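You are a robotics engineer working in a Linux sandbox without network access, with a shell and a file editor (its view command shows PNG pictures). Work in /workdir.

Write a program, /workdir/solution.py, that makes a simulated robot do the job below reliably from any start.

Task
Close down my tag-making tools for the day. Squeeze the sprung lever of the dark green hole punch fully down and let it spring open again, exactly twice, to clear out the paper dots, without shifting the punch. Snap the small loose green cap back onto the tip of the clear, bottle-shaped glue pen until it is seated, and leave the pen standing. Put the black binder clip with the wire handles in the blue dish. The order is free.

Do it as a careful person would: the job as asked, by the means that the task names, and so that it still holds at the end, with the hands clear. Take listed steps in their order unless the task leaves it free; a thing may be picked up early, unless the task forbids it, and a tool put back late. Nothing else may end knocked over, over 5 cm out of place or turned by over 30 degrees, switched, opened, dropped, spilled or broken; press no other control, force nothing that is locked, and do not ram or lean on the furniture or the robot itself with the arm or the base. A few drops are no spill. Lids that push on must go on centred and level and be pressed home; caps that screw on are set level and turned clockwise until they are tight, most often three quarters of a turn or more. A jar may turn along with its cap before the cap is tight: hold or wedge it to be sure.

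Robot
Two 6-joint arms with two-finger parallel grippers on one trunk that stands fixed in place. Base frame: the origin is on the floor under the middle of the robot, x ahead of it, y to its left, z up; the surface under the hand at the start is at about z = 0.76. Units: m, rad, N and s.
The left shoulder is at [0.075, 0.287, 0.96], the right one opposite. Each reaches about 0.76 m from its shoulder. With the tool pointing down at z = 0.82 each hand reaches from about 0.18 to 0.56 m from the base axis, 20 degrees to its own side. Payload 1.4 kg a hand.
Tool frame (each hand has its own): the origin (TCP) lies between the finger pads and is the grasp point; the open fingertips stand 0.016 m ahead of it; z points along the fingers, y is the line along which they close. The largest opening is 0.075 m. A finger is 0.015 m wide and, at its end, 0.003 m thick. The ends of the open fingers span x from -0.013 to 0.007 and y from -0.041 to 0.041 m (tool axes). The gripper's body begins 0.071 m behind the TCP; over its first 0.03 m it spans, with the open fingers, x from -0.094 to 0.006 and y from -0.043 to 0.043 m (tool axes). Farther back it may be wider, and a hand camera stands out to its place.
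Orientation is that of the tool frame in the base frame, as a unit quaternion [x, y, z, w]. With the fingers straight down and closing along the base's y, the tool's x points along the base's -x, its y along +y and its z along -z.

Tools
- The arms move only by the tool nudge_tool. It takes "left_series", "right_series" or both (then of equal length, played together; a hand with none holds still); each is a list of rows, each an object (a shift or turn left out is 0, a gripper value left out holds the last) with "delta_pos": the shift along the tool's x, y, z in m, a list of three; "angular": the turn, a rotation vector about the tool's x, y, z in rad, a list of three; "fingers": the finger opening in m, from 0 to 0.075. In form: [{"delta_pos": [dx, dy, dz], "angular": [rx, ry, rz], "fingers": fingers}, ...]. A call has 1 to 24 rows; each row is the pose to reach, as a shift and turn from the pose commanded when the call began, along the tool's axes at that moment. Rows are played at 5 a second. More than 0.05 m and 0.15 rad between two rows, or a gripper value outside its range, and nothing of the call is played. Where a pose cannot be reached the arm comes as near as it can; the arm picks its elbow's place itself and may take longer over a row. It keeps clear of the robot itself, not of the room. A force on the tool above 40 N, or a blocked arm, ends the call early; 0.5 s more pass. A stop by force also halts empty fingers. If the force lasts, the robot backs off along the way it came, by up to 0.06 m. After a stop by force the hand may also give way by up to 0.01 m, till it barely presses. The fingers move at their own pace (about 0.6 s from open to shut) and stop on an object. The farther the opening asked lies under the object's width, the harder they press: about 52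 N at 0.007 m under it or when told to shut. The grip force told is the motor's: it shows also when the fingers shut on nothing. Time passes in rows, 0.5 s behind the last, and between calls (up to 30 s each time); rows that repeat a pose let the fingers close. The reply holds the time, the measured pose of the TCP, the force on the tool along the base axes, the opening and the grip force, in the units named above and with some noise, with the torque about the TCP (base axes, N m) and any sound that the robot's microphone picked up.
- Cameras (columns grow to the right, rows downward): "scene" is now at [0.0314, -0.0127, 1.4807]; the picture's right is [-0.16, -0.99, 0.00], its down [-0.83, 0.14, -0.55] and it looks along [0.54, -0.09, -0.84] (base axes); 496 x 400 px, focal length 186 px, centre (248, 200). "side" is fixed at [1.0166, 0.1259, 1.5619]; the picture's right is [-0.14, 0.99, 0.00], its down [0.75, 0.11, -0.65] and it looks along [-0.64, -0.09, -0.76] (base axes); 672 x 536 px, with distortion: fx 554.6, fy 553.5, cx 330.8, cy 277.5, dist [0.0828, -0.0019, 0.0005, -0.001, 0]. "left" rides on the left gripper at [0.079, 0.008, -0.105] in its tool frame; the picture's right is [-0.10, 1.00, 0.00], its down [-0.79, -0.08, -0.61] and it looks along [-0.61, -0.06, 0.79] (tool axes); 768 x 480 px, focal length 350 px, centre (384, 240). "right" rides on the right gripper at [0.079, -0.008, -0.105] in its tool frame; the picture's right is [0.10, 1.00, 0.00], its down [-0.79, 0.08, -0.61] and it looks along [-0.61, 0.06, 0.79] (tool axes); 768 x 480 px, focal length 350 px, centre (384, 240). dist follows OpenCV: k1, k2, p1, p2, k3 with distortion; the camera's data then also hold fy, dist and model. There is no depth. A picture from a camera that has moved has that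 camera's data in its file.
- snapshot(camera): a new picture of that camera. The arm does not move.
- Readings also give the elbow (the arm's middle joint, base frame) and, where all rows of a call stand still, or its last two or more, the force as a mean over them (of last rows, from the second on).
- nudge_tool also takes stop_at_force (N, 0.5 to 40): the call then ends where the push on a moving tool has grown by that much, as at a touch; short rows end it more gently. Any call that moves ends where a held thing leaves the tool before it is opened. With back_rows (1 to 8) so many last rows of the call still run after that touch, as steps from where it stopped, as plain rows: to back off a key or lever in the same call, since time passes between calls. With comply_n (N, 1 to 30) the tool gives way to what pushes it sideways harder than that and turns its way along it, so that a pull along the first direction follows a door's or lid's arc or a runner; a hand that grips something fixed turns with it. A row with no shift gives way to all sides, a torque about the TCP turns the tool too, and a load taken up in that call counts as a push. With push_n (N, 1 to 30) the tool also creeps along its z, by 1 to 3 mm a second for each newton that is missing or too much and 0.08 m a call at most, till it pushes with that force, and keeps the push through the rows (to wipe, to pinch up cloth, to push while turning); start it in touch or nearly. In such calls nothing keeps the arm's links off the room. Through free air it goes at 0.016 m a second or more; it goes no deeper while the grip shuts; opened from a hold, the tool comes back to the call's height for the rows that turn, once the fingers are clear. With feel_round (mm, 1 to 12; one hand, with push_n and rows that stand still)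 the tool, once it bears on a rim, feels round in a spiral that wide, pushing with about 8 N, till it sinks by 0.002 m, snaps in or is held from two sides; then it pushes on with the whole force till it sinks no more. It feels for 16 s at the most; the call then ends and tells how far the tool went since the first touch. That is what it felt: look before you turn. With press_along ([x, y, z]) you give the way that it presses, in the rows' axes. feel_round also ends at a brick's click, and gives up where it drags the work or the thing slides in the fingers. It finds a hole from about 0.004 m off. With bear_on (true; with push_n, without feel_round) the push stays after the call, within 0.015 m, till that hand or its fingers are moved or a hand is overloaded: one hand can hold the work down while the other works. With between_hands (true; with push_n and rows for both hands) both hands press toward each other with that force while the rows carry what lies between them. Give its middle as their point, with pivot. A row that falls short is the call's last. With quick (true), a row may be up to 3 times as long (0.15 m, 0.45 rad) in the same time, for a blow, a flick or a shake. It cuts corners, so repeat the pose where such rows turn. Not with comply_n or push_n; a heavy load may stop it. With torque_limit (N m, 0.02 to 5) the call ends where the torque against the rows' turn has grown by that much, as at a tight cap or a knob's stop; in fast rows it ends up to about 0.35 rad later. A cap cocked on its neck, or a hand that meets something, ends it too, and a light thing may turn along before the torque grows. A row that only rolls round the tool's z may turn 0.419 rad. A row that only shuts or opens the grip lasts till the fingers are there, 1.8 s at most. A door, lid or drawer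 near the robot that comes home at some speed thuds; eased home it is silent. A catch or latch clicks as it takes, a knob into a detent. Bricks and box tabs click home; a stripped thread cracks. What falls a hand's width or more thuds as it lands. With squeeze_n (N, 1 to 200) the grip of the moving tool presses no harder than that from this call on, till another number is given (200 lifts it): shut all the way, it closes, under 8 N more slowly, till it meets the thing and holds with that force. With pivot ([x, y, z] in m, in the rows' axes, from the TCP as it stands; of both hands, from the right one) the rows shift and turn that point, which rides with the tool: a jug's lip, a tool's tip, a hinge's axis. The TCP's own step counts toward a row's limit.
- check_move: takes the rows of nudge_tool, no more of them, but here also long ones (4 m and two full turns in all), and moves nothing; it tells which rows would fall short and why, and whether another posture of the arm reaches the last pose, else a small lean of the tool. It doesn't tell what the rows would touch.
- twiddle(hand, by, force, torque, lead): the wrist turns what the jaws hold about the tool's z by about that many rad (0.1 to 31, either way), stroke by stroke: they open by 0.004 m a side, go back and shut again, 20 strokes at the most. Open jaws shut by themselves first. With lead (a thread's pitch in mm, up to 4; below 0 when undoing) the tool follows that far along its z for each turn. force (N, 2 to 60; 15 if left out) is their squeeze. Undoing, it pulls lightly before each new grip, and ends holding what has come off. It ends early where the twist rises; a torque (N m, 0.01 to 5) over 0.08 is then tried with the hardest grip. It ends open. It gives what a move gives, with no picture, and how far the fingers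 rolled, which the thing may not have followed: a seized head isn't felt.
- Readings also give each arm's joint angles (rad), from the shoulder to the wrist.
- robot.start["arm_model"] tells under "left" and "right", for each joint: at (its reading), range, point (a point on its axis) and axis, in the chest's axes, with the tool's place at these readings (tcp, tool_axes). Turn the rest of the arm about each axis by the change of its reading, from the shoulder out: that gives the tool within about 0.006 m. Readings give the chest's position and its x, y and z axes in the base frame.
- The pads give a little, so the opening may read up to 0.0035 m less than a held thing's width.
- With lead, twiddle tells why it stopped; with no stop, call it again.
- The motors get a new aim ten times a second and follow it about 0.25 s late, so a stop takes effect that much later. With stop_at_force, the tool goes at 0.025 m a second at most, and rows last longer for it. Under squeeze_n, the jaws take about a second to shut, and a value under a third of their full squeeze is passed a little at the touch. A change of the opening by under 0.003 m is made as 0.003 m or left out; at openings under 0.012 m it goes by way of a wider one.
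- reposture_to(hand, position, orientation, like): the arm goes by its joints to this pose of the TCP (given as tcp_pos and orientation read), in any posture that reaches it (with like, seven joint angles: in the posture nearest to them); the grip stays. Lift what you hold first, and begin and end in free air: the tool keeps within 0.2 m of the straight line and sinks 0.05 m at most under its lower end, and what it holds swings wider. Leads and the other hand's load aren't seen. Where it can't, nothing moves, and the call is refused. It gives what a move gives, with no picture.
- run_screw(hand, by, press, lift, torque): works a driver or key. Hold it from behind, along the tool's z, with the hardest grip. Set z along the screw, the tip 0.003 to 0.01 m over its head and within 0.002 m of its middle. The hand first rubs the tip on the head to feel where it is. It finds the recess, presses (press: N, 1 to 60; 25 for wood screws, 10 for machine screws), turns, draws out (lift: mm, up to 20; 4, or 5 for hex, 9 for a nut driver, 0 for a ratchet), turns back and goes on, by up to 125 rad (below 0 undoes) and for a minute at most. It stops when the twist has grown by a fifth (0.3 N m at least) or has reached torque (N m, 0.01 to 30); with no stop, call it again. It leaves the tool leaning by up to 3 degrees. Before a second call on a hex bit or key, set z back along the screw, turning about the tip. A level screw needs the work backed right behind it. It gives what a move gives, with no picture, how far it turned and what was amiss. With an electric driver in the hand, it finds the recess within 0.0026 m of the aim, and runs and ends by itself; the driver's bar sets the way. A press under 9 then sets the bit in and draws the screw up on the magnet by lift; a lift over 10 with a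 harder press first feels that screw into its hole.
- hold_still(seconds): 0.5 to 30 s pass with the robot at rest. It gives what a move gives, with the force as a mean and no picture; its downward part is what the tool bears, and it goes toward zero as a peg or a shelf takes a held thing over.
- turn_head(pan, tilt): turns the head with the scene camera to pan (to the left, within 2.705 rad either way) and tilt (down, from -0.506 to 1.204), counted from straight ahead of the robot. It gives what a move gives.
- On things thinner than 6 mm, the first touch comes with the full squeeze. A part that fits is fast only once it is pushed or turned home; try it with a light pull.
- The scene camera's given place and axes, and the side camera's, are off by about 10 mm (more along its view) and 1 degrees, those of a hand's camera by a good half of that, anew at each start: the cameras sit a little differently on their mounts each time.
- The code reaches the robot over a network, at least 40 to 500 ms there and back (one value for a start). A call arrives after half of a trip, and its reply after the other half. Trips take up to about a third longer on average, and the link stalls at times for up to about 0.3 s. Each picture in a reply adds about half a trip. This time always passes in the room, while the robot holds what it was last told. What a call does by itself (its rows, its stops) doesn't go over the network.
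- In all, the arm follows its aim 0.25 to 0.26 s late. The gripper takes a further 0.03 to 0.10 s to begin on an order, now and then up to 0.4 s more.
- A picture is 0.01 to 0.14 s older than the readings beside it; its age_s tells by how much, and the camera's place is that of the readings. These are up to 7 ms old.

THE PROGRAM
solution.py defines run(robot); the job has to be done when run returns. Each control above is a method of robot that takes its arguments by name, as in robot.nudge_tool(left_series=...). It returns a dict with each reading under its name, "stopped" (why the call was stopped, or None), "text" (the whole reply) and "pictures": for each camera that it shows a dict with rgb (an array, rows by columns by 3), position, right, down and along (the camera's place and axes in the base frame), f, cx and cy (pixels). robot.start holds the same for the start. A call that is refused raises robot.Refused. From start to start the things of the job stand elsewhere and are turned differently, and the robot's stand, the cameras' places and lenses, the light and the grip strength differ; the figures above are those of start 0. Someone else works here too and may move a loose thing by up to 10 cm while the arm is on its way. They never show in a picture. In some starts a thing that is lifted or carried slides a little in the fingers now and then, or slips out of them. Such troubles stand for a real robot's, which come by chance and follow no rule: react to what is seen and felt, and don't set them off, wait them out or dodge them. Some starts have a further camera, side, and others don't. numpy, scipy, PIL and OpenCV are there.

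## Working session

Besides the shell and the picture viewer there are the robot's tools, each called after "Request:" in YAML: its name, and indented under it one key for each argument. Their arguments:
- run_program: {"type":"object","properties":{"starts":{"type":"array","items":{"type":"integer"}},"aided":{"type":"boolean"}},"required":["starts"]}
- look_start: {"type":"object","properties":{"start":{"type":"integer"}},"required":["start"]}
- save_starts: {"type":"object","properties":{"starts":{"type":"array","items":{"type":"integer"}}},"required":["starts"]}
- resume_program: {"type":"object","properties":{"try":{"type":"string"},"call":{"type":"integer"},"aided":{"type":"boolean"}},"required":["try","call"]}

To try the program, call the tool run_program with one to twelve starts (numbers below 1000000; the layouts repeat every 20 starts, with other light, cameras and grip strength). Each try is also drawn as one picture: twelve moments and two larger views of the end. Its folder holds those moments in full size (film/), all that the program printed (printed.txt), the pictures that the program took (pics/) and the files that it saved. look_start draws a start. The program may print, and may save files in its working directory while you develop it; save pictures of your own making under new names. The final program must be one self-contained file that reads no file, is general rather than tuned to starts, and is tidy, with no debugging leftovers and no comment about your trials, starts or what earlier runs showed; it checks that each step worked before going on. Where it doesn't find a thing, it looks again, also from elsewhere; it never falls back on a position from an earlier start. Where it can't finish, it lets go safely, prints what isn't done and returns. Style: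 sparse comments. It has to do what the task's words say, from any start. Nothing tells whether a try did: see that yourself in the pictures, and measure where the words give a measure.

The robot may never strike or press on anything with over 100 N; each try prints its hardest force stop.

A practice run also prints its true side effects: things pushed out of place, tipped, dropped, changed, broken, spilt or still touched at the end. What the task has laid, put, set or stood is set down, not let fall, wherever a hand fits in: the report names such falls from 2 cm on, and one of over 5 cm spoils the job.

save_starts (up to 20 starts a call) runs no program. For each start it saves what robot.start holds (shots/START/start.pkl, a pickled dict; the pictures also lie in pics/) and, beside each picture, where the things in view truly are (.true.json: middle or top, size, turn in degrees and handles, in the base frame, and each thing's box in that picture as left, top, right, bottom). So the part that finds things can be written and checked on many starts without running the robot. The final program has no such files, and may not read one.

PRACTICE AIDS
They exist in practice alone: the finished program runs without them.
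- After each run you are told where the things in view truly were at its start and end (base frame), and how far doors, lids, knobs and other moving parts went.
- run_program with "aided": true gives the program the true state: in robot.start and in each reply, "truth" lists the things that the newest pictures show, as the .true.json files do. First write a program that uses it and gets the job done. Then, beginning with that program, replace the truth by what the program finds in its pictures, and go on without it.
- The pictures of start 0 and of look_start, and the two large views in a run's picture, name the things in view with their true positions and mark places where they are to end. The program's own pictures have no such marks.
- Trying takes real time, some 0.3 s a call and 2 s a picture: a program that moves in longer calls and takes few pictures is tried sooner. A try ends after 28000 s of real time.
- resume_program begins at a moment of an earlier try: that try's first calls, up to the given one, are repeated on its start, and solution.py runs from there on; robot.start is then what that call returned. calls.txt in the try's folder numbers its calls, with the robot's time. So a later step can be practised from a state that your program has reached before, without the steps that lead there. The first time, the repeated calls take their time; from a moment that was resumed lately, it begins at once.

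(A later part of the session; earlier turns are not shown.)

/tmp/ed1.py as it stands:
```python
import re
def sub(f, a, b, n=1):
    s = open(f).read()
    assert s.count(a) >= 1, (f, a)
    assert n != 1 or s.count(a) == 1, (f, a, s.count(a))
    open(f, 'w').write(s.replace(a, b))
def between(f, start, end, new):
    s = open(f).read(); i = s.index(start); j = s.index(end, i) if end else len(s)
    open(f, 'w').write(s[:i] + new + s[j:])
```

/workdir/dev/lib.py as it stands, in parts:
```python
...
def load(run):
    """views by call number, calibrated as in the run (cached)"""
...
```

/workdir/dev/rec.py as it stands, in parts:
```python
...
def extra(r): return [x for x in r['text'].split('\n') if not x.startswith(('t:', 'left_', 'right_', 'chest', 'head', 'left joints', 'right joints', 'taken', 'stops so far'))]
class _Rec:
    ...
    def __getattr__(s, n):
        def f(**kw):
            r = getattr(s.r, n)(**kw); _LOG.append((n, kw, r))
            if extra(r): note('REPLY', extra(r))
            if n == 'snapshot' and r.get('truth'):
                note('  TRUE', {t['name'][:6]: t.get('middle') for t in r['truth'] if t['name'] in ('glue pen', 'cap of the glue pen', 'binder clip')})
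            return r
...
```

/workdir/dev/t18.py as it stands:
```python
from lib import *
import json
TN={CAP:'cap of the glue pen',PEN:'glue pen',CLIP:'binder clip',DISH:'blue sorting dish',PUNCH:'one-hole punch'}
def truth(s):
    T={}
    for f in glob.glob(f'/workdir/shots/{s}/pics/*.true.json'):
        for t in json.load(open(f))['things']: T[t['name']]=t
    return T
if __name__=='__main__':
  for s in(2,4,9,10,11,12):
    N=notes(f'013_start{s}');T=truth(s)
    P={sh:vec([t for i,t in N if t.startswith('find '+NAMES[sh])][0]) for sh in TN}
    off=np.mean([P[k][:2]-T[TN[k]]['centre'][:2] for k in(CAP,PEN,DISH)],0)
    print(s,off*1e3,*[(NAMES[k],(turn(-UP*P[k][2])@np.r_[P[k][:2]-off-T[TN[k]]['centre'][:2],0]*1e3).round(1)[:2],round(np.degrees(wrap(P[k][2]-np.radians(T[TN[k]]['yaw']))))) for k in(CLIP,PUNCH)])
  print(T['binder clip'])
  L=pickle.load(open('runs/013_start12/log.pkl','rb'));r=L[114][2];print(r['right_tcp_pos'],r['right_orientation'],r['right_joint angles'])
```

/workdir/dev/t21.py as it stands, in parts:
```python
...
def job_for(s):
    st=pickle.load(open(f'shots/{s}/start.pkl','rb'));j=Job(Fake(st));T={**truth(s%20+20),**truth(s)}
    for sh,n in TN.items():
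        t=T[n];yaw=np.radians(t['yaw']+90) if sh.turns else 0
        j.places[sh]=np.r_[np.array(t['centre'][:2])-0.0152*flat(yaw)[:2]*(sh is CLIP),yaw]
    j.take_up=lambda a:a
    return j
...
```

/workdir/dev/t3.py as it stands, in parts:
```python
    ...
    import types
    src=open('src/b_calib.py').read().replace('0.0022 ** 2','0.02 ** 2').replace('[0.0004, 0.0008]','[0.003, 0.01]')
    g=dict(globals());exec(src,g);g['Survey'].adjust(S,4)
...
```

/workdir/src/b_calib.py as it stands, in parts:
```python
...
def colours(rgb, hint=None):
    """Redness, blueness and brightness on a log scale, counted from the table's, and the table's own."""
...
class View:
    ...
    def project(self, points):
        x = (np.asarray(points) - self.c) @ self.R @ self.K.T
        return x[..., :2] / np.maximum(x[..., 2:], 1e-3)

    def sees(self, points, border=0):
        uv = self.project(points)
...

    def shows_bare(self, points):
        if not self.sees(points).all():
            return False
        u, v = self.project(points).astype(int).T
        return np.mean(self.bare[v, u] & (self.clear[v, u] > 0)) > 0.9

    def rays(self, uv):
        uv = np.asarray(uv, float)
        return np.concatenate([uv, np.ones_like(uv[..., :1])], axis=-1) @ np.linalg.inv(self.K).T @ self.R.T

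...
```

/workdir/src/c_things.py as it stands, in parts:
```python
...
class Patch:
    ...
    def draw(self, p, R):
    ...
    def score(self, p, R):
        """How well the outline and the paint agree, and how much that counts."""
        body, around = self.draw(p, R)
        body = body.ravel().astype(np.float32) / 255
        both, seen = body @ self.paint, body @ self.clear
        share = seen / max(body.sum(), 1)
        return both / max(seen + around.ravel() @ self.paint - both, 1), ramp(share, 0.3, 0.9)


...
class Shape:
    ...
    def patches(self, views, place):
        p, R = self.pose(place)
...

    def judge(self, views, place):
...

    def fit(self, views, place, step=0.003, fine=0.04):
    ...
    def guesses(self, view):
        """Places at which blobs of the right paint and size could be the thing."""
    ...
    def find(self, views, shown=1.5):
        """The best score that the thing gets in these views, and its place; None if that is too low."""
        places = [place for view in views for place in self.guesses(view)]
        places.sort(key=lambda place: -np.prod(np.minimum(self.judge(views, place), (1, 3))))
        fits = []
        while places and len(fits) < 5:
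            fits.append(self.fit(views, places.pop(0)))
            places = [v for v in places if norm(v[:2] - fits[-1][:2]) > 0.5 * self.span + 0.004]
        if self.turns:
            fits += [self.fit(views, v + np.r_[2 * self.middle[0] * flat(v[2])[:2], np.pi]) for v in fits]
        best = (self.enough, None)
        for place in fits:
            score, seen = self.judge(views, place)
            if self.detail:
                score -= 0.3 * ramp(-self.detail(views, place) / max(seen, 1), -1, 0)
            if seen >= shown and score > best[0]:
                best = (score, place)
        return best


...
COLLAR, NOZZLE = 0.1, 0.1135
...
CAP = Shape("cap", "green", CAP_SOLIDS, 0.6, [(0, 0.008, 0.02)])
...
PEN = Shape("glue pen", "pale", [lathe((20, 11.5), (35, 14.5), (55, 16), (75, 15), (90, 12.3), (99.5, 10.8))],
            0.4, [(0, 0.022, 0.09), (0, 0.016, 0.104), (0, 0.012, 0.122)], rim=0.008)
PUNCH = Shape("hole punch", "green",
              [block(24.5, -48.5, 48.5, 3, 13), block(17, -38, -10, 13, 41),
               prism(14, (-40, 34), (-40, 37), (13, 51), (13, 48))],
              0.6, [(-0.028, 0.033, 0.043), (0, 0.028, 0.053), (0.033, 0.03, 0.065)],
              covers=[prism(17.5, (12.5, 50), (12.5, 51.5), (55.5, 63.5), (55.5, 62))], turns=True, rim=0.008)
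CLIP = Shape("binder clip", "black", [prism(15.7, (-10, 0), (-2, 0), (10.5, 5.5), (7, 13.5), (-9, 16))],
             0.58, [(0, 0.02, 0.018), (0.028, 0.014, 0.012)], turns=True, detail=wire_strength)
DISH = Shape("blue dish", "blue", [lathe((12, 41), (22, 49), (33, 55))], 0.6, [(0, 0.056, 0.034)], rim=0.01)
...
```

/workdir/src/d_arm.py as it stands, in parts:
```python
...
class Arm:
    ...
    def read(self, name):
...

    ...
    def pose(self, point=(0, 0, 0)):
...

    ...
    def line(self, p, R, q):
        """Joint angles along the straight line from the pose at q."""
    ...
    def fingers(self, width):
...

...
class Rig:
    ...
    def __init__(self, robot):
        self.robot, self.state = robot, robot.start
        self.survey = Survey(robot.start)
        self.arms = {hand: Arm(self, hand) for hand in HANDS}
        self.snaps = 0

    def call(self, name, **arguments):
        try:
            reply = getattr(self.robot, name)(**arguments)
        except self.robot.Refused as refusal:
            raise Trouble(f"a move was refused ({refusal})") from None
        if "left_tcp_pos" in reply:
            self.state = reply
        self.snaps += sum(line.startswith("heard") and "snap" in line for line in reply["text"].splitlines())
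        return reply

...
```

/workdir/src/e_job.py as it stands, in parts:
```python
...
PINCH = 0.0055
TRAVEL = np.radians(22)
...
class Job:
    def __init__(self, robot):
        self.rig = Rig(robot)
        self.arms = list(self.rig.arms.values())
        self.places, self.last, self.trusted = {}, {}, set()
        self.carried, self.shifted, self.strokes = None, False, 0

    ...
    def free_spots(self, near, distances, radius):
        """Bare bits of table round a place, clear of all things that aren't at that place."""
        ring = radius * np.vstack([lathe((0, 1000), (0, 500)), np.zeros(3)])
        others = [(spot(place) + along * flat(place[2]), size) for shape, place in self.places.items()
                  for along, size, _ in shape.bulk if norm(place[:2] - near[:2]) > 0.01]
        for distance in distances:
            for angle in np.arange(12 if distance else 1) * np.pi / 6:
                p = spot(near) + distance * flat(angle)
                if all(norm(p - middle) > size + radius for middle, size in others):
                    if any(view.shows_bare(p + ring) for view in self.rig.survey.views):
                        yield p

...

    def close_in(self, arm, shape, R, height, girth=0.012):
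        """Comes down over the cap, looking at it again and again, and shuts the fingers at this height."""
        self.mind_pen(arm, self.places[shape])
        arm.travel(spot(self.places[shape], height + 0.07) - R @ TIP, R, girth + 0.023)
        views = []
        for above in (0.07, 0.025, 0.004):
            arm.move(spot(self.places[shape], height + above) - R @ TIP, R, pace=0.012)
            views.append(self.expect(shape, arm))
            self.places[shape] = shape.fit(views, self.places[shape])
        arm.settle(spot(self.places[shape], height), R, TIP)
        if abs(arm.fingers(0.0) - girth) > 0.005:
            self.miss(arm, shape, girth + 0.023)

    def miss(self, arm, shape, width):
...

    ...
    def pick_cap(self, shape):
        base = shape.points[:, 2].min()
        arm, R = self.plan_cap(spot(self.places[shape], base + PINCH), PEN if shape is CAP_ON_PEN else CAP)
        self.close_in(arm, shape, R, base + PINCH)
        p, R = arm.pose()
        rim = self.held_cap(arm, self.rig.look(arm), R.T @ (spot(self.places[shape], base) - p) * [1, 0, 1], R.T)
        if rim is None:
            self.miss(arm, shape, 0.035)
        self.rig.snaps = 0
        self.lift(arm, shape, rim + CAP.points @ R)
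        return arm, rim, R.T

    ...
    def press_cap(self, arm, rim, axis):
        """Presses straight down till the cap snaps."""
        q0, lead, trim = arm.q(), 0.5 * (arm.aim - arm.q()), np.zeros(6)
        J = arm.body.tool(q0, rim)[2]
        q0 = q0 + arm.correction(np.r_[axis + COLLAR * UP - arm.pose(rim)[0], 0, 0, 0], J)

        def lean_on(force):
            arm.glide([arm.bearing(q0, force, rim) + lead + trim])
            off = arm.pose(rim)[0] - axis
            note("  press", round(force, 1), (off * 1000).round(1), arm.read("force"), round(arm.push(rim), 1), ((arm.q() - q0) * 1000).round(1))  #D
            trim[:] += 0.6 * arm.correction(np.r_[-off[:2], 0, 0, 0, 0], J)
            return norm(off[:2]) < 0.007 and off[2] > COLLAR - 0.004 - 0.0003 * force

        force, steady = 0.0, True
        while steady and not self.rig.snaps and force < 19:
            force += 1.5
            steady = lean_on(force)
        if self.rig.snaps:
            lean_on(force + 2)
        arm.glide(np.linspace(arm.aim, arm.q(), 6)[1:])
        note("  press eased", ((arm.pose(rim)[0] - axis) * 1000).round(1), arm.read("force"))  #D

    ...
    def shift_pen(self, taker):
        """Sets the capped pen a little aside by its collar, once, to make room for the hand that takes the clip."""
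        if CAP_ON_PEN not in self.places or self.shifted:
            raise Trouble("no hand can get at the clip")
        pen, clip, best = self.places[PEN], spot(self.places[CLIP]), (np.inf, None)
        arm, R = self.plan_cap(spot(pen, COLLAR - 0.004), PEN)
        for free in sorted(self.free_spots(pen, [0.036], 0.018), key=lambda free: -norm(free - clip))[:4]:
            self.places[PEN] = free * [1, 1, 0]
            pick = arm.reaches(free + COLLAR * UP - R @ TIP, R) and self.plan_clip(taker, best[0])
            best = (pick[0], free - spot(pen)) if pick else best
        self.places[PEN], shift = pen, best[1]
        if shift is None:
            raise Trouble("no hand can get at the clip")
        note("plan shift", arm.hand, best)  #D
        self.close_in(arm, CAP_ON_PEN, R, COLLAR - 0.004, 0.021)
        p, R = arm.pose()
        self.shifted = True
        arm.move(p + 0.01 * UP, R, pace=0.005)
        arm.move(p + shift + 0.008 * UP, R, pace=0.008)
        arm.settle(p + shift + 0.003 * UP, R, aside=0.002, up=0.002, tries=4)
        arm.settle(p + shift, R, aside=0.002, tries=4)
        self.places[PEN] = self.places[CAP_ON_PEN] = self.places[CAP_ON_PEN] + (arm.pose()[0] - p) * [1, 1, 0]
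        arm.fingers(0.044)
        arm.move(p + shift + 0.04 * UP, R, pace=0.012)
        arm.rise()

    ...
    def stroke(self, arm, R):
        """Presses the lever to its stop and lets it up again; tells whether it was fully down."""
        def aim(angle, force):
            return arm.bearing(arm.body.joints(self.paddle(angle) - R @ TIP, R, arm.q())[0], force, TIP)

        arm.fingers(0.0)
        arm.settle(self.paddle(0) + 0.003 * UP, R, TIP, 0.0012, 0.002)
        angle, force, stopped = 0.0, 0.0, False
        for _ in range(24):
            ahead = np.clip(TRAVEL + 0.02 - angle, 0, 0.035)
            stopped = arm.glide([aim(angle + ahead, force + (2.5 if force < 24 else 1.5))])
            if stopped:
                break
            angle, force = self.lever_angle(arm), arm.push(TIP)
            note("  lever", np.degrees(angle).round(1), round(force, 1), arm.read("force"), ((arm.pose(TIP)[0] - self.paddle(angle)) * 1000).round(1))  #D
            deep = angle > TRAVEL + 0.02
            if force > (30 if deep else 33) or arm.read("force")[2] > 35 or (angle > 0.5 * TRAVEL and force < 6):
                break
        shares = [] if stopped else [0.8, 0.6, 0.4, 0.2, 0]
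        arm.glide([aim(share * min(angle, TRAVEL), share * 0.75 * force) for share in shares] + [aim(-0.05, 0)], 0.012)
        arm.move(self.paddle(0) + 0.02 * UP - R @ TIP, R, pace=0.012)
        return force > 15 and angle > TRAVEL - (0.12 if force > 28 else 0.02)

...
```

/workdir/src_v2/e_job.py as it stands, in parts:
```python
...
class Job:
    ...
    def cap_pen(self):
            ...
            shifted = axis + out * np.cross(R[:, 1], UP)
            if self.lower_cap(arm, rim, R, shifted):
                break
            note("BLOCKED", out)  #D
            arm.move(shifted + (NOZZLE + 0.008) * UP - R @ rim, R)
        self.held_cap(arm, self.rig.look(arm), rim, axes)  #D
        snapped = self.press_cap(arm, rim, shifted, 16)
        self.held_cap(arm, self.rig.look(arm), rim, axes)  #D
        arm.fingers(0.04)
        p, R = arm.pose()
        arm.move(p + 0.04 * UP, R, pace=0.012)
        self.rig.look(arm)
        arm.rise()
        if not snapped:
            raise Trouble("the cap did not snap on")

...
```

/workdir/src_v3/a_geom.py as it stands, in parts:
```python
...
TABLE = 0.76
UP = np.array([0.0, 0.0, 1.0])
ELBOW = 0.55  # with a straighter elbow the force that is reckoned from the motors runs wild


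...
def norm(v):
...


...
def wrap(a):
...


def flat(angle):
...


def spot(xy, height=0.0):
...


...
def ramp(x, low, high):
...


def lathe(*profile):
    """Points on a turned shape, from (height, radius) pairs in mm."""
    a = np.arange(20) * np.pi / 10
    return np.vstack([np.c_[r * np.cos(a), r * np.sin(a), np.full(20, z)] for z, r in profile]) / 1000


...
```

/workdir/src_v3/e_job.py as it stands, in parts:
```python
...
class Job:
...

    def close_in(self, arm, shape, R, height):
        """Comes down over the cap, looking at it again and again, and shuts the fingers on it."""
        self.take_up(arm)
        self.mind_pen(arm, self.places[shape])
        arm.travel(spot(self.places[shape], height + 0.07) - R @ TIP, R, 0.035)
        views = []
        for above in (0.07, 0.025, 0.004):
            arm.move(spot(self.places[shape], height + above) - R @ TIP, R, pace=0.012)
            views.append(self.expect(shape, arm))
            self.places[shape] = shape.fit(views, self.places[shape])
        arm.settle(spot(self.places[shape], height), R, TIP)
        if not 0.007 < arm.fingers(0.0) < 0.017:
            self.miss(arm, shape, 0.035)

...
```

View /workdir/v/a.png

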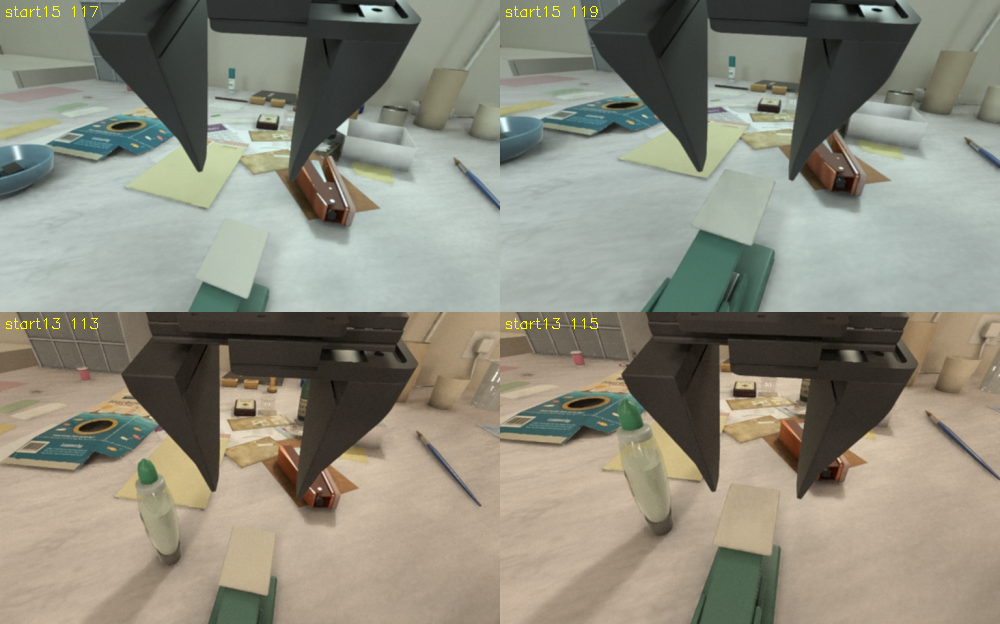

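```bash
cd /workdir && cat > /tmp/e3.py <<'E'
exec(open('/tmp/ed1.py').read())
J='src/e_job.py';A='src/d_arm.py'
sub('src/c_things.py','ramp(share, 0.3, 0.9)','ramp(share, 0.1, 0.9)')
sub(J,'R, height, girth=0.012):','R, height):')
sub(J,'R, girth + 0.023)\n        views','R, 0.035)\n        views')
sub(J,'''        if abs(arm.fingers(0.0) - girth) > 0.005:
            self.miss(arm, shape, girth + 0.023)''','''        if not 0.007 < arm.fingers(0.0) < 0.017:
            self.miss(arm, shape, 0.035)''')
sub(J,'Sets the capped pen a little aside by its collar, once,','Sets the pen a little aside by its cap, once,')
sub(J,'spot(pen, COLLAR - 0.004), PEN)','spot(pen, COLLAR + PINCH), PEN)')
sub(J,'R, COLLAR - 0.004, 0.021)','R, COLLAR + PINCH)')
sub(J,'arm.fingers(0.044)','arm.fingers(0.04)')
sub(A,'        self.snaps = 0\n','        self.sounds = set()\n')
sub(A,'''        self.snaps += sum(line.startswith("heard") and "snap" in line for line in reply["text"].splitlines())
''','''        for line in reply["text"].splitlines():
            self.sounds |= {sound for sound in ("snap", "thud") if line.startswith("heard") and sound in line}
''')
s=open(J).read()
s=s.replace('self.rig.snaps = 0\n','self.snapped = False\n')
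s=s.replace('''        force, steady = 0.0, True
        while steady and not self.rig.snaps and force < 19:
            force += 1.5
            steady = lean_on(force)
''','''        force, steady = 0.0, True
        self.rig.sounds.clear()
        while steady and not self.snapped and force < 19:
            force += 1.5
            steady = lean_on(force)
            self.snapped = "snap" in self.rig.sounds
''')
s=s.replace('self.rig.snaps','self.snapped')
open(J,'w').write(s)
sub(J,'self.carried, self.shifted, self.strokes = None, False, 0','self.carried, self.snapped, self.shifted, self.strokes = None, False, False, 0')
sub(J,'''        angle, force, stopped = 0.0, 0.0, False
''','''        angle, force, stopped = 0.0, 0.0, False
        self.rig.sounds.clear()
''')
sub(J,'''            deep = angle > TRAVEL + 0.02
            if force > (30 if deep else 33) or arm.read("force")[2] > 35 or (angle > 0.5 * TRAVEL and force < 6):
''','''            home = angle > TRAVEL + 0.02 and (force > 30 or "thud" in self.rig.sounds)
            if home or force > 33 or arm.read("force")[2] > 35 or (angle > 0.5 * TRAVEL and force < 6):
''')
s=open('dev/rec.py').read()
s=s.replace("if extra(r): note","if extra(r) and 'every row' not in r['text']: note")
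open('dev/rec.py','w').write(s)
E
python3 /tmp/e3.py && grep -n "snapped" src/e_job.py && ./build.sh dev/rec.py
```

```text
30:        self.carried, self.snapped, self.shifted, self.strokes = None, False, False, 0
297:        self.snapped = False
356:        while steady and not self.snapped and force < 19:
359:            self.snapped = "snap" in self.rig.sounds
360:        if self.snapped:
382:            if self.snapped:
398:            if self.snapped:
430:        """Whether the cap has snapped and shows on the pen, which may have shifted under it."""
431:        if not (self.snapped and CAP_ON_PEN in self.places):
```

Request:
run_program:
  starts: [10,50]

```text
start 10: the program ran to its end; ended at 276 s after 202 calls; force stops 0; side effects: none; picture: runs/018_start10/film.png
truly, at the start (base frame, m): punch lever middle [0.333, -0.191, 0.81], turned to -0.0 degrees (shut 0.0, open 22.0); glue pen middle [0.525, 0.03, 0.817], turned -136.0 degrees; binder clip middle [0.573, 0.057, 0.768], turned 51.0 degrees; blue sorting dish middle [0.595, 0.177, 0.776], turned -57.0 degrees; rose-gold stapler middle [0.437, -0.382, 0.774], turned -32.0 degrees; staple magazine middle [0.444, -0.373, 0.774], turned to -0.0 degrees (shut 0.0, open 4.0); pale yellow card middle [0.456, -0.495, 0.76], turned -141.0 degrees; art brush middle [0.35, -0.612, 0.765], turned -45.0 degrees; stapler arm middle [0.461, -0.359, 0.774], turned to -0.0 degrees (shut 0.0, open 7.0); brown kraft card middle [0.475, -0.388, 0.76], turned -101.0 degrees; cap of the glue pen middle [0.481, -0.014, 0.769], turned -135.0 degrees; cut-out tea card middle [0.488, -0.555, 0.764], turned -149.0 degrees; narrow dust flap of the white box middle [0.553, -0.515, 0.81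], turned to -0.0 degrees (shut 155.0, open 0.0); one-hole punch middle [0.322, -0.18, 0.78], turned -135.0 degrees; open white scrap box middle [0.513, -0.565, 0.782], turned -139.0 degrees; piece of inked corrugated board middle [0.55, -0.486, 0.762], turned -135.0 degrees
truly, at the end (base frame, m): punch lever middle [0.333, -0.191, 0.81], turned to -0.0 degrees (shut 0.0, open 22.0); glue pen middle [0.512, -0.002, 0.817], turned -136.0 degrees; binder clip middle [0.588, 0.179, 0.772], turned 76.0 degrees; blue sorting dish middle [0.595, 0.177, 0.776], turned -57.0 degrees; strip of white gauze middle [0.223, -0.477, 0.761], its own corners [[0.257, -0.412, 0.761], [0.16, -0.521, 0.76], [0.187, -0.544, 0.76], [0.283, -0.434, 0.762]], 96% lying open; rose-gold stapler middle [0.437, -0.382, 0.774], turned -32.0 degrees; art brush middle [0.35, -0.612, 0.765], turned -45.0 degrees; staple magazine middle [0.444, -0.373, 0.774], turned to -0.0 degrees (shut 0.0, open 4.0); pale yellow card middle [0.456, -0.495, 0.76], turned -141.0 degrees; stapler arm middle [0.461, -0.359, 0.774], turned to -0.0 degrees (shut 0.0, open 7.0); brown kraft card middle [0.475, -0.388, 0.76], turned -101.0 degrees; cut-out tea card middle [0.488, -0.555, 0.764], turned -149.0 degrees; open white scrap box middle [0.513, -0.565, 0.782], turned -139.0 degrees; narrow dust flap of the white box middle [0.553, -0.515, 0.81], turned to -0.0 degrees (shut 155.0, open 0.0); piece of inked corrugated board middle [0.55, -0.486, 0.762], turned -135.0 degrees; cut-out ticket card middle [0.525, -0.595, 0.764], turned -123.0 degrees
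truly, parts that move: punch lever turns from 0 (shut) to 22 (open) degrees: -0 at the start, -0 to 22 on the way, -0 at the end; staple magazine turns from 0 (shut) to 4 (open) degrees: -0 at the start, -0 to -0 on the way, -0 at the end; stapler arm turns from 0 (shut) to 7 (open) degrees: -0 at the start, -0 to -0 on the way, -0 at the end; narrow dust flap of the white box turns from 155 (shut) to 0 (open) degrees: -0 at the start, -0 to -0 on the way, -0 at the end; barcode flap of the game carton turns from -5 (shut) to 150 (open) degrees: -0 at the start, -0 to -0 on the way, -0 at the end; blue side tab of the game carton turns from -5 (shut) to 150 (open) degrees: -0 at the start, -0 to -0 on the way, -0 at the end

start 50: the program ran to its end; ended at 320 s after 230 calls; force stops 0; side effects: none; picture: runs/018_start50/film.png
truly, at the start (base frame, m): punch lever middle [0.333, -0.191, 0.81], turned to -0.0 degrees (shut 0.0, open 22.0); glue pen middle [0.525, 0.03, 0.817], turned -136.0 degrees; binder clip middle [0.573, 0.057, 0.768], turned 51.0 degrees; blue sorting dish middle [0.595, 0.177, 0.776], turned -57.0 degrees; rose-gold stapler middle [0.437, -0.382, 0.774], turned -32.0 degrees; staple magazine middle [0.444, -0.373, 0.774], turned to -0.0 degrees (shut 0.0, open 4.0); stapler arm middle [0.461, -0.359, 0.774], turned to -0.0 degrees (shut 0.0, open 7.0); art brush middle [0.35, -0.612, 0.765], turned -45.0 degrees; pale yellow card middle [0.456, -0.495, 0.76], turned -141.0 degrees; brown kraft card middle [0.475, -0.388, 0.76], turned -101.0 degrees; cap of the glue pen middle [0.481, -0.014, 0.769], turned -135.0 degrees; cut-out tea card middle [0.488, -0.555, 0.764], turned -149.0 degrees; one-hole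 punch middle [0.322, -0.18, 0.78], turned -135.0 degrees; narrow dust flap of the white box middle [0.553, -0.515, 0.81], turned to -0.0 degrees (shut 155.0, open 0.0); open white scrap box middle [0.512, -0.565, 0.782], turned -139.0 degrees; piece of inked corrugated board middle [0.55, -0.486, 0.762], turned -135.0 degrees
truly, at the end (base frame, m): punch lever middle [0.333, -0.191, 0.81], turned to -0.0 degrees (shut 0.0, open 22.0); glue pen middle [0.51, 0.002, 0.817], turned -136.0 degrees; binder clip middle [0.589, 0.179, 0.772], turned 78.0 degrees; blue sorting dish middle [0.595, 0.177, 0.776], turned -57.0 degrees; strip of white gauze middle [0.223, -0.477, 0.761], its own corners [[0.257, -0.412, 0.761], [0.16, -0.521, 0.76], [0.187, -0.544, 0.76], [0.283, -0.434, 0.762]], 96% lying open; rose-gold stapler middle [0.437, -0.382, 0.774], turned -32.0 degrees; art brush middle [0.35, -0.612, 0.765], turned -45.0 degrees; staple magazine middle [0.444, -0.373, 0.774], turned to -0.0 degrees (shut 0.0, open 4.0); pale yellow card middle [0.456, -0.495, 0.76], turned -141.0 degrees; stapler arm middle [0.461, -0.359, 0.774], turned to -0.0 degrees (shut 0.0, open 7.0); brown kraft card middle [0.475, -0.388, 0.76], turned -101.0 degrees; cut-out tea card middle [0.488, -0.555, 0.764], turned -149.0 degrees; open white scrap box middle [0.512, -0.565, 0.782], turned -139.0 degrees; narrow dust flap of the white box middle [0.553, -0.515, 0.81], turned to -0.0 degrees (shut 155.0, open 0.0); piece of inked corrugated board middle [0.55, -0.486, 0.762], turned -135.0 degrees; cut-out ticket card middle [0.525, -0.595, 0.764], turned -123.0 degrees
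truly, parts that move: punch lever turns from 0 (shut) to 22 (open) degrees: -0 at the start, -0 to 21.5 on the way, -0 at the end; staple magazine turns from 0 (shut) to 4 (open) degrees: -0 at the start, -0 to -0 on the way, -0 at the end; stapler arm turns from 0 (shut) to 7 (open) degrees: -0 at the start, -0 to -0 on the way, -0 at the end; narrow dust flap of the white box turns from 155 (shut) to 0 (open) degrees: -0 at the start, -0 to -0 on the way, -0 at the end; barcode flap of the game carton turns from -5 (shut) to 150 (open) degrees: -0 at the start, -0 to -0 on the way, -0 at the end; blue side tab of the game carton turns from -5 (shut) to 150 (open) degrees: -0 at the start, -0 to -0 on the way, -0 at the end
```

```bash
cd /workdir && python3 sumry.py 018 | cut -c1-900
```

```text
018_start10 minlink 4|cap:0.87, 0.78, 0.6|pen:0.77|punch:0.85|clip:0.59|dish:0.93|cap 1.921 R|axis 0.33 [-0.5 -0.5 0. ]|snap@10.5|@92 capped 0.92 1.0 [ 3.9 -0.5 0. ]|cap 1.388|shift lef|clip 0.89|drop 0.0|blk0.96|punch 0.8 R|T|L24.9/25.8|T|L24.5/25.3|@198 capped 0.89 1.0 [-0.6 1.2 0. ]|blk0.99
018_start50 minlink 4|cap:0.86, 0.75, 0.6|pen:0.77|punch:0.84|clip:0.58None|dish:0.94|cap 1.958 R|snap@10.5|@101 capped 0.92 1.0 [1.5 2.5 0. ]|blk0.0|@109 clip:0.58None|@125 clip:0.63[0.5812 0.0334 2.4425]|cap 1.131|shift lef|clip 0.86|drop 0.0|@169 low|blk1.01|punch 0.8 R|T|L24.5/25.7|T|L24.5/25.7|@226 capped 0.91 1.0 [0.4 3.4 0. ]|blk0.94
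```

```bash
cd /workdir && cat > /tmp/e4.py <<'E'
exec(open('/tmp/ed1.py').read())
J='src/e_job.py';A='src/d_arm.py'
sub(A,'        self.sounds = set()\n','        self.snapped = False\n')
sub(A,'''        for line in reply["text"].splitlines():
            self.sounds |= {sound for sound in ("snap", "thud") if line.startswith("heard") and sound in line}
''','''        self.snapped |= any(line.startswith("heard") and "snap" in line for line in reply["text"].splitlines())
''')
sub(J,'''        self.rig.sounds.clear()
''','',2)
sub(J,'''            self.snapped = "snap" in self.rig.sounds
''','')
sub(J,'self.carried, self.snapped, self.shifted, self.strokes = None, False, False, 0','self.carried, self.shifted, self.strokes = None, False, 0')
sub(J,'self.snapped','self.rig.snapped',2)
sub(J,'''            home = angle > TRAVEL + 0.02 and (force > 30 or "thud" in self.rig.sounds)
''','''            home = angle > TRAVEL + 0.02 and force > 30
''')
E
python3 /tmp/e4.py; ./build.sh dev/rec.py; cd dev; cat > t25.py <<'E'
from t18 import *
import lib
def allfits(shape,views):
    places=[p for v in views for p in shape.guesses(v)]
    places.sort(key=lambda place:-np.prod(np.minimum(shape.judge(views,place),(1,3))))
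    fits=[]
    while places and len(fits)<7:
        fits.append(shape.fit(views,places.pop(0)));places=[v for v in places if norm(v[:2]-fits[-1][:2])>0.5*shape.span+0.004]
    if shape.turns: fits+=[shape.fit(views,v+np.r_[2*shape.middle[0]*flat(v[2])[:2],np.pi]) for v in fits]
    out=[]
    for pl in fits:
        P=shape.patches(views,pl);sc=np.array([(*p.score(*shape.pose(pl)),p.sharpness) for p in P])
        out.append((pl,sc,shape.detail(views,pl) if shape.detail else 0))
    return out
runs=sorted(d.split('/')[1] for d in glob.glob('runs/01[3578]_start*'))[int(sys.argv[1])::2]
for run in runs:
    f=f'runs/{run}/fits.pkl'
    if os.path.exists(f): continue
    V=load(run);views=[V[i] for i in V.calls[:16]]
    pickle.dump({k:allfits(sh,views) for k,sh in dict(CLIP=CLIP,CAP=CAP,PEN=PEN,PUNCH=PUNCH,DISH=DISH).items()},open(f,'wb'))
E
export OMP_NUM_THREADS=1 OPENBLAS_NUM_THREADS=1; ls -d ../runs/01[3578]_start* | wc -l; (timeout 570 python3 t25.py 0 & timeout 570 python3 t25.py 1; wait) 2>&1 | tail -5; ls ../runs/*/fits.pkl | wc -l
```

```text
22
22
```

```bash
cd /workdir/dev && cat > t26.py <<'E'
from t21 import *
def mean(sc): w=sc[:,1]*sc[:,2];return sc[:,0]@w/max(w.sum(),1e-6)
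def trimmed(sc,keep=0.7):
    o=np.argsort(-sc[:,0]);w=(sc[:,1]*sc[:,2])[o];W=np.diff(np.r_[0,np.minimum(np.cumsum(w),keep*w.sum())]);return sc[o,0]@W/max(W.sum(),1e-6)
for k,sh in dict(CLIP=CLIP,CAP=CAP,PEN=PEN,PUNCH=PUNCH,DISH=DISH).items():
  res=[]
  for f in sorted(glob.glob('runs/*/fits.pkl')):
    s=int(f.split('start')[1].split('/')[0]);tp=job_for(s%20).places[sh];row=[]
    for fn in(mean,trimmed):
        T,Fl,Fa=0,0,0
        for pl,sc,det in pickle.load(open(f,'rb'))[k]:
            seen=sc[:,1].sum() if len(sc) else 0
            if seen<1.5: continue
            v=fn(sc)-(0.3*ramp(-det/max(seen,1),-1,0) if sh.detail else 0)
            if norm(pl[:2]-tp[:2])<0.035:
                if abs(wrap(pl[2]-tp[2]))<0.5: T=max(T,v)
                else: Fl=max(Fl,v)
            else: Fa=max(Fa,v)
        row+=[T,Fl,Fa]
    res.append(row)
    if k=='CLIP' and (row[0]<0.75 or row[2]>0.45): print(f[5:16],np.round(row,2))
  res=np.array(res);print(k,'min',res.min(0).round(2)[[0,3]],'maxflip',res.max(0).round(2)[[1,4]],'maxfalse',res.max(0).round(2)[[2,5]])
E
export OMP_NUM_THREADS=1; python3 t26.py
```

```text
013_start10 [0.64 0.37 0.43 0.79 0.51 0.45]
013_start11 [0.85 0.5  0.6  0.88 0.55 0.61]
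013_start12 [0.84 0.44 0.47 0.88 0.49 0.51]
013_start2/ [0.81 0.46 0.65 0.86 0.52 0.7 ]
013_start4/ [0.86 0.5  0.55 0.89 0.56 0.59]
013_start9/ [0.83 0.48 0.62 0.85 0.52 0.75]
015_start13 [0.88 0.52 0.46 0.91 0.57 0.48]
015_start14 [0.89 0.51 0.63 0.9  0.54 0.67]
015_start15 [0.86 0.52 0.58 0.88 0.56 0.62]
015_start16 [0.8  0.5  0.48 0.83 0.54 0.53]
015_start17 [0.84 0.53 0.52 0.88 0.57 0.57]
015_start18 [0.88 0.49 0.49 0.91 0.53 0.54]
015_start19 [0.79 0.48 0.61 0.85 0.53 0.69]
015_start32 [0.83 0.44 0.49 0.88 0.49 0.52]
017_start10 [0.62 0.36 0.44 0.77 0.5  0.46]
017_start13 [0.87 0.52 0.46 0.91 0.57 0.48]
017_start15 [0.86 0.52 0.54 0.88 0.56 0.58]
017_start41 [0.83 0.5  0.58 0.85 0.53 0.59]
017_start60 [0.86 0.52 0.53 0.87 0.54 0.69]
018_start10 [0.59 0.35 0.43 0.74 0.48 0.45]
018_start50 [0.55 0.36 0.44 0.7  0.5  0.46]
CLIP min [0.55 0.7 ] maxflip [0.53 0.57] maxfalse [0.65 0.75]
CAP min [0.82 0.88] maxflip [0. 0.] maxfalse [0.57 0.59]
PEN min [0.7  0.72] maxflip [0. 0.] maxfalse [0.42 0.49]
PUNCH min [0.81 0.84] maxflip [0.67 0.7 ] maxfalse [0.28 0.38]
DISH min [0.88 0.91] maxflip [0. 0.] maxfalse [0.66 0.68]
```

```bash
cd /workdir/dev && cat > t27.py <<'E'
exec(open('t26.py').read().split('for k,sh')[0])
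ims=[]
for f in sorted(glob.glob('runs/*/fits.pkl')):
    s=int(f.split('start')[1].split('/')[0]);tp=job_for(s%20).places[CLIP];best=(0,)
    for pl,sc,det in pickle.load(open(f,'rb'))['CLIP']:
        seen=sc[:,1].sum() if len(sc) else 0
        if seen<1.5 or norm(pl[:2]-tp[:2])<0.035: continue
        v=mean(sc)-0.3*ramp(-det/max(seen,1),-1,0)
        if v>best[0]: best=(v,pl,seen,det/seen,mean(sc))
    if best[0]>0.56:
        V=load(f.split('/')[1]);vs=[V[i] for i in V.calls[:16]];P=max(CLIP.patches(vs,best[1]),key=lambda p:p.sharpness*p.score(*CLIP.pose(best[1]))[1])
        print(f[5:16],best[1],np.round([best[0],*best[2:]],2),round(P.sharpness,2));u,v=P.view.project(spot(best[1])).astype(int)
        im=cv2.getRectSubPix(P.view.rgb[...,::-1].copy(),(120,120),(float(u),float(v)));ims.append(cv2.resize(im,(240,240)))
while len(ims)%4: ims.append(0*ims[0])
cv2.imwrite('v/a.png',np.vstack([np.hstack(ims[i:i+4]) for i in range(0,len(ims),4)]))
d=[]
for f in sorted(glob.glob('runs/*/fits.pkl')):
    s=int(f.split('start')[1].split('/')[0]);tp=job_for(s%20).places[CLIP]
    d+=[max([(mean(sc),det/sc[:,1].sum(),sc[:,1].sum()) for pl,sc,det in pickle.load(open(f,'rb'))['CLIP'] if norm(pl[:2]-tp[:2])<0.035 and abs(wrap(pl[2]-tp[2]))<0.5])]
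print(np.array(d).T.round(2))
E
export OMP_NUM_THREADS=1; python3 t27.py
```

```text
013_start11 [ 0.574 -0.502  7.212] [0.6  3.48 1.38 0.6 ] 0.7
013_start2/ [ 0.517 -0.469  0.99 ] [0.65 2.34 1.21 0.65] 0.94
013_start9/ [ 0.518 -0.472  0.419] [0.62 1.77 1.31 0.62] 0.18
015_start14 [ 0.52  -0.4    6.827] [0.63 2.85 1.42 0.63] 0.86
015_start15 [ 0.917 -0.222  1.436] [0.58 8.   1.16 0.58] 0.24
015_start19 [ 0.514 -0.477  0.47 ] [0.61 2.44 1.49 0.61] 0.91
017_start41 [ 0.519 -0.426  7.051] [0.58 3.03 1.   0.58] 0.84
[[ 0.73  0.85  0.84  0.81  0.86  0.83  0.88  0.89  0.86  0.84  0.84  0.88  0.79  0.83  0.88  0.73  0.87  0.86  0.83  0.86  0.72  0.72]
 [ 0.69  1.33  1.39  1.28  0.99  1.41  1.22  1.19  1.32  0.85  1.32  1.13  1.49  1.51  1.3   0.66  1.27  1.35  1.27  1.28  0.6   0.42]
 [10.99  9.06  8.56 11.    9.22 12.03 10.7   9.27 10.39 12.2  10.79  6.25  9.33  6.45  9.   10.72 10.49 10.41  9.62  9.   10.7  10.63]]
```

View /workdir/v/a.png

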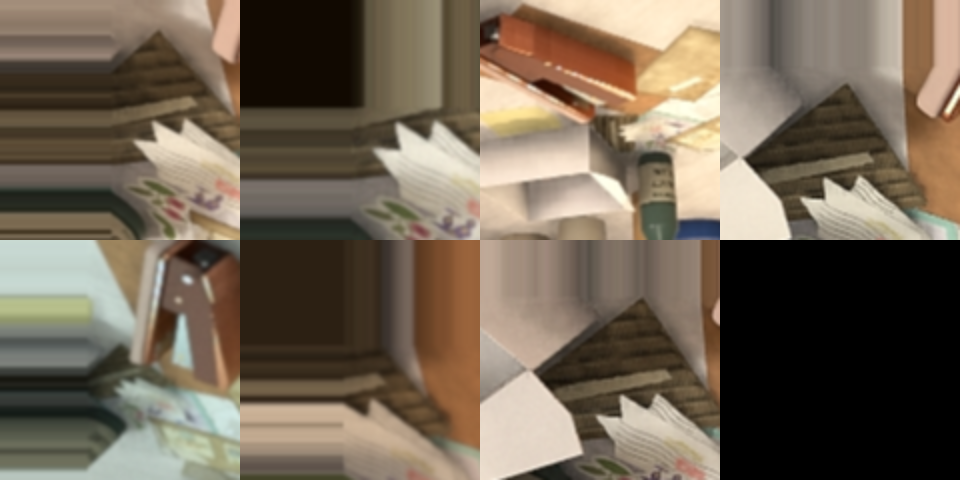

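```bash
cd /workdir/dev && cat > t28.py <<'E'
exec(open('t26.py').read().split('for k,sh')[0])
for f in sorted(glob.glob('runs/*/fits.pkl')):
    s=int(f.split('start')[1].split('/')[0]);tp=job_for(s%20).places[CLIP];best={}
    for pl,sc,det in pickle.load(open(f,'rb'))['CLIP']:
        if not len(sc) or sc[:,1].sum()<1.5: continue
        k=norm(pl[:2]-tp[:2])<0.035
        if mean(sc)>best.get(k,(0.5,))[0]: best[k]=(mean(sc),pl)
    V=load(f.split('/')[1]);vs=[V[i] for i in V.calls[:16]];o=[]
    for k in(True,False):
        if k not in best: continue
        pl=best[k][1];C=[]
        for P in sorted(CLIP.patches(vs,pl),key=lambda p:-p.sharpness*p.score(*CLIP.pose(pl))[1])[:3]:
            c=cv2.GaussianBlur(colours(P.view.rgb,P.view.white)[0],(0,0),1.5);c=cv2.warpAffine(c,np.c_[np.eye(2),-P.corner]*P.zoom,(128,128))
            m=(P.draw(*CLIP.pose(pl))[0]>200)&(P.paint.reshape(128,128)>0.7);C.append(c[m])
        C=np.vstack(C);ring=spot(pl)+lathe((0,30),(0,40))
        bare=[np.mean(v.bare[tuple(v.project(ring).astype(int).T[::-1])]) for v in vs if v.sees(ring).all()]
        o.append(f'{best[k][0]:.2f} r{np.percentile(C[:,0],[10,50,90]).round(2)} b{np.percentile(C[:,1],[10,50,90]).round(2)} l{np.median(C[:,2]):.1f} bare {max(bare+[0]):.1f}')
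    print(f[5:16],' | '.join(o))
E
export OMP_NUM_THREADS=1; python3 t28.py | tr -s ' '
```

```text
013_start10 0.73 r[-0.01 0.01 0.03] b[-0.07 -0.04 -0.01] l-1.3 bare 0.9 | 0.73 r[0. 0.02 0.06] b[-0.24 -0.12 -0.09] l-1.2 bare 0.0
013_start11 0.85 r[-0. 0.02 0.04] b[-0.07 -0.05 -0.03] l-1.3 bare 1.0 | 0.73 r[-0. 0.02 0.06] b[-0.25 -0.13 -0.1 ] l-1.3 bare 0.0
013_start12 0.84 r[0. 0.02 0.04] b[-0.08 -0.05 -0. ] l-1.3 bare 1.0 | 0.72 r[-0. 0.01 0.04] b[-0.18 -0.1 -0.08] l-1.2 bare 0.0
013_start2/ 0.81 r[-0.03 0.02 0.04] b[-0.07 -0.05 -0.02] l-1.3 bare 1.0 | 0.72 r[0.01 0.02 0.06] b[-0.24 -0.12 -0.1 ] l-1.2 bare 0.0
013_start4/ 0.86 r[-0. 0.02 0.03] b[-0.07 -0.04 -0.01] l-1.3 bare 1.0 | 0.71 r[-0. 0.02 0.06] b[-0.19 -0.11 -0.09] l-1.4 bare 0.0
013_start9/ 0.83 r[-0.01 0.01 0.02] b[-0.05 -0.03 0.01] l-1.2 bare 1.0 | 0.73 r[-0.02 -0. 0.03] b[-0.18 -0.07 -0.06] l-1.3 bare 0.0
015_start13 0.88 r[-0.02 0.02 0.03] b[-0.06 -0.04 -0.01] l-1.2 bare 1.0 | 0.74 r[-0. 0.01 0.04] b[-0.2 -0.11 -0.09] l-1.2 bare 0.0
015_start14 0.89 r[-0.01 0.01 0.03] b[-0.06 -0.03 0. ] l-1.3 bare 1.0 | 0.73 r[0. 0.01 0.06] b[-0.17 -0.1 -0.07] l-1.3 bare 0.0
015_start15 0.86 r[-0.01 0. 0.02] b[-0.05 -0.04 -0.02] l-1.3 bare 1.0 | 0.71 r[-0.01 0.01 0.05] b[-0.23 -0.11 -0.07] l-1.3 bare 0.0
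015_start16 0.84 r[-0. 0.01 0.03] b[-0.06 -0.04 -0.02] l-1.3 bare 0.9 | 0.70 r[0.01 0.02 0.06] b[-0.21 -0.11 -0.1 ] l-1.2 bare 0.0
015_start17 0.84 r[0. 0.02 0.04] b[-0.07 -0.05 -0.03] l-1.4 bare 1.0 | 0.69 r[0.01 0.03 0.07] b[-0.2 -0.13 -0.1 ] l-1.2 bare 0.0
015_start18 0.88 r[0.01 0.02 0.04] b[-0.06 -0.04 -0.01] l-1.3 bare 1.0 | 0.68 r[0.01 0.02 0.06] b[-0.19 -0.1 -0.09] l-1.3 bare 0.0
015_start19 0.79 r[-0.02 0.01 0.04] b[-0.06 -0.03 0.01] l-1.3 bare 1.0 | 0.73 r[-0.02 0. 0.05] b[-0.19 -0.08 -0.06] l-1.3 bare 0.0
015_start32 0.83 r[-0.01 0.02 0.03] b[-0.07 -0.04 -0.01] l-1.3 bare 1.0 | 0.72 r[-0.01 0.01 0.05] b[-0.21 -0.11 -0.09] l-1.2 bare 0.0
015_start40 0.88 r[0.01 0.02 0.04] b[-0.07 -0.05 -0.01] l-1.3 bare 1.0 | 0.74 r[0. 0.02 0.06] b[-0.25 -0.14 -0.11] l-1.2 bare 0.0
017_start10 0.73 r[-0.01 0.01 0.04] b[-0.06 -0.04 -0.01] l-1.3 bare 0.9 | 0.74 r[0.01 0.02 0.06] b[-0.23 -0.12 -0.09] l-1.2 bare 0.0
017_start13 0.87 r[0.01 0.02 0.03] b[-0.07 -0.04 -0.01] l-1.2 bare 1.0 | 0.74 r[-0. 0.01 0.05] b[-0.21 -0.11 -0.09] l-1.2 bare 0.0
017_start15 0.86 r[-0.01 0. 0.02] b[-0.05 -0.04 -0.02] l-1.3 bare 1.0 | 0.71 r[-0.01 0.01 0.05] b[-0.23 -0.11 -0.08] l-1.3 bare 0.0
017_start41 0.83 r[-0.03 0.02 0.03] b[-0.06 -0.05 -0.02] l-1.3 bare 1.0 | 0.72 r[0.01 0.02 0.07] b[-0.21 -0.13 -0.1 ] l-1.3 bare 0.0
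017_start60 0.86 r[-0.02 0. 0.02] b[-0.04 -0.02 0. ] l-1.3 bare 1.0 | 0.74 r[-0.01 0.01 0.05] b[-0.19 -0.09 -0.06] l-1.3 bare 0.0
018_start10 0.72 r[-0.01 0.01 0.04] b[-0.07 -0.04 -0.01] l-1.3 bare 0.9 | 0.73 r[0.01 0.02 0.07] b[-0.24 -0.12 -0.1 ] l-1.2 bare 0.0
018_start50 0.72 r[0. 0.01 0.02] b[-0.05 -0.04 -0.02] l-1.2 bare 0.9 | 0.74 r[0.01 0.02 0.05] b[-0.2 -0.1 -0.09] l-1.3 bare 0.0
```

```bash
cd /workdir && cat > /tmp/e5.py <<'E'
exec(open('/tmp/ed1.py').read())
J='src/e_job.py';C='src/c_things.py';B='src/b_calib.py'
between(B,'    def shows_bare','    def rays(','''    def bareness(self, points):
        """The share of these points that show as bare table."""
        u, v = self.project(points[self.sees(points)]).astype(int).T
        return np.sum(self.bare[v, u] & (self.clear[v, u] > 0)) / len(points)

''')
sub(J,'if any(view.shows_bare(p + ring) for view','if any(view.bareness(p + ring) > 0.9 for view')
sub(J,'radius * np.vstack([lathe((0, 1000), (0, 500)), np.zeros(3)])','radius * np.vstack([CIRCLE, CIRCLE / 2])')
sub('src/a_geom.py','''    a = np.arange(20) * np.pi / 10
    return np.vstack([np.c_[r * np.cos(a), r * np.sin(a), np.full(20, z)] for z, r in profile]) / 1000
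''','''    return np.vstack([r * CIRCLE + z * UP for z, r in profile]) / 1000
''')
sub('src/a_geom.py','''UP = np.array([0.0, 0.0, 1.0])
''','''UP = np.array([0.0, 0.0, 1.0])
CIRCLE = np.array([(np.cos(a), np.sin(a), 0) for a in np.arange(20) * np.pi / 10])
''')
sub(C,'''            score, seen = self.judge(views, place)
            if self.detail:''','''            score, seen = self.judge(views, place)
            ring = spot(place) + CIRCLE * (self.span / 2 + 0.02)
            score -= 0.25 * (1 - ramp(max(view.bareness(ring) for view in views), 0, 0.5))
            if self.detail:''')
sub(C,'0.58, [(0, 0.02','0.5, [(0, 0.02')
E
python3 /tmp/e5.py; ./build.sh dev/rec.py; cd dev; cat > t29.py <<'E'
exec(open('t26.py').read().split('for k,sh')[0])
res={}
for f in sorted(glob.glob('runs/*/fits.pkl')):
  s=int(f.split('start')[1].split('/')[0]);V=load(f.split('/')[1]);vs=[V[i] for i in V.calls[:16]]
  for k,sh in dict(CLIP=CLIP,CAP=CAP,PEN=PEN,PUNCH=PUNCH,DISH=DISH).items():
        tp=job_for(s%20).places[sh];T,Fl,Fa=0,0,0
        for pl,sc,det in pickle.load(open(f,'rb'))[k]:
            seen=sc[:,1].sum() if len(sc) else 0
            if seen<1.5: continue
            v=mean(sc)-(0.3*ramp(-det/max(seen,1),-1,0) if sh.detail else 0)
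            ring=spot(pl)+CIRCLE*(sh.span/2+0.02);v-=0.25*(1-ramp(max(x.bareness(ring) for x in vs),0,0.5))
            if norm(pl[:2]-tp[:2])<0.035:
                if abs(wrap(pl[2]-tp[2]))<0.5: T=max(T,v)
                else: Fl=max(Fl,v)
            else: Fa=max(Fa,v)
        res.setdefault(k,[]).append((T,Fl,Fa))
for k,r in res.items(): print(k,np.min(r,0)[0].round(2),np.max(r,0)[1:].round(2))
E
export OMP_NUM_THREADS=1; python3 t29.py
```

```text
CLIP 0.55 [0.53 0.65]
CAP 0.82 [0.   0.57]
PEN 0.7 [0.   0.39]
PUNCH 0.81 [0.67 0.28]
DISH 0.88 [0.   0.65]
```

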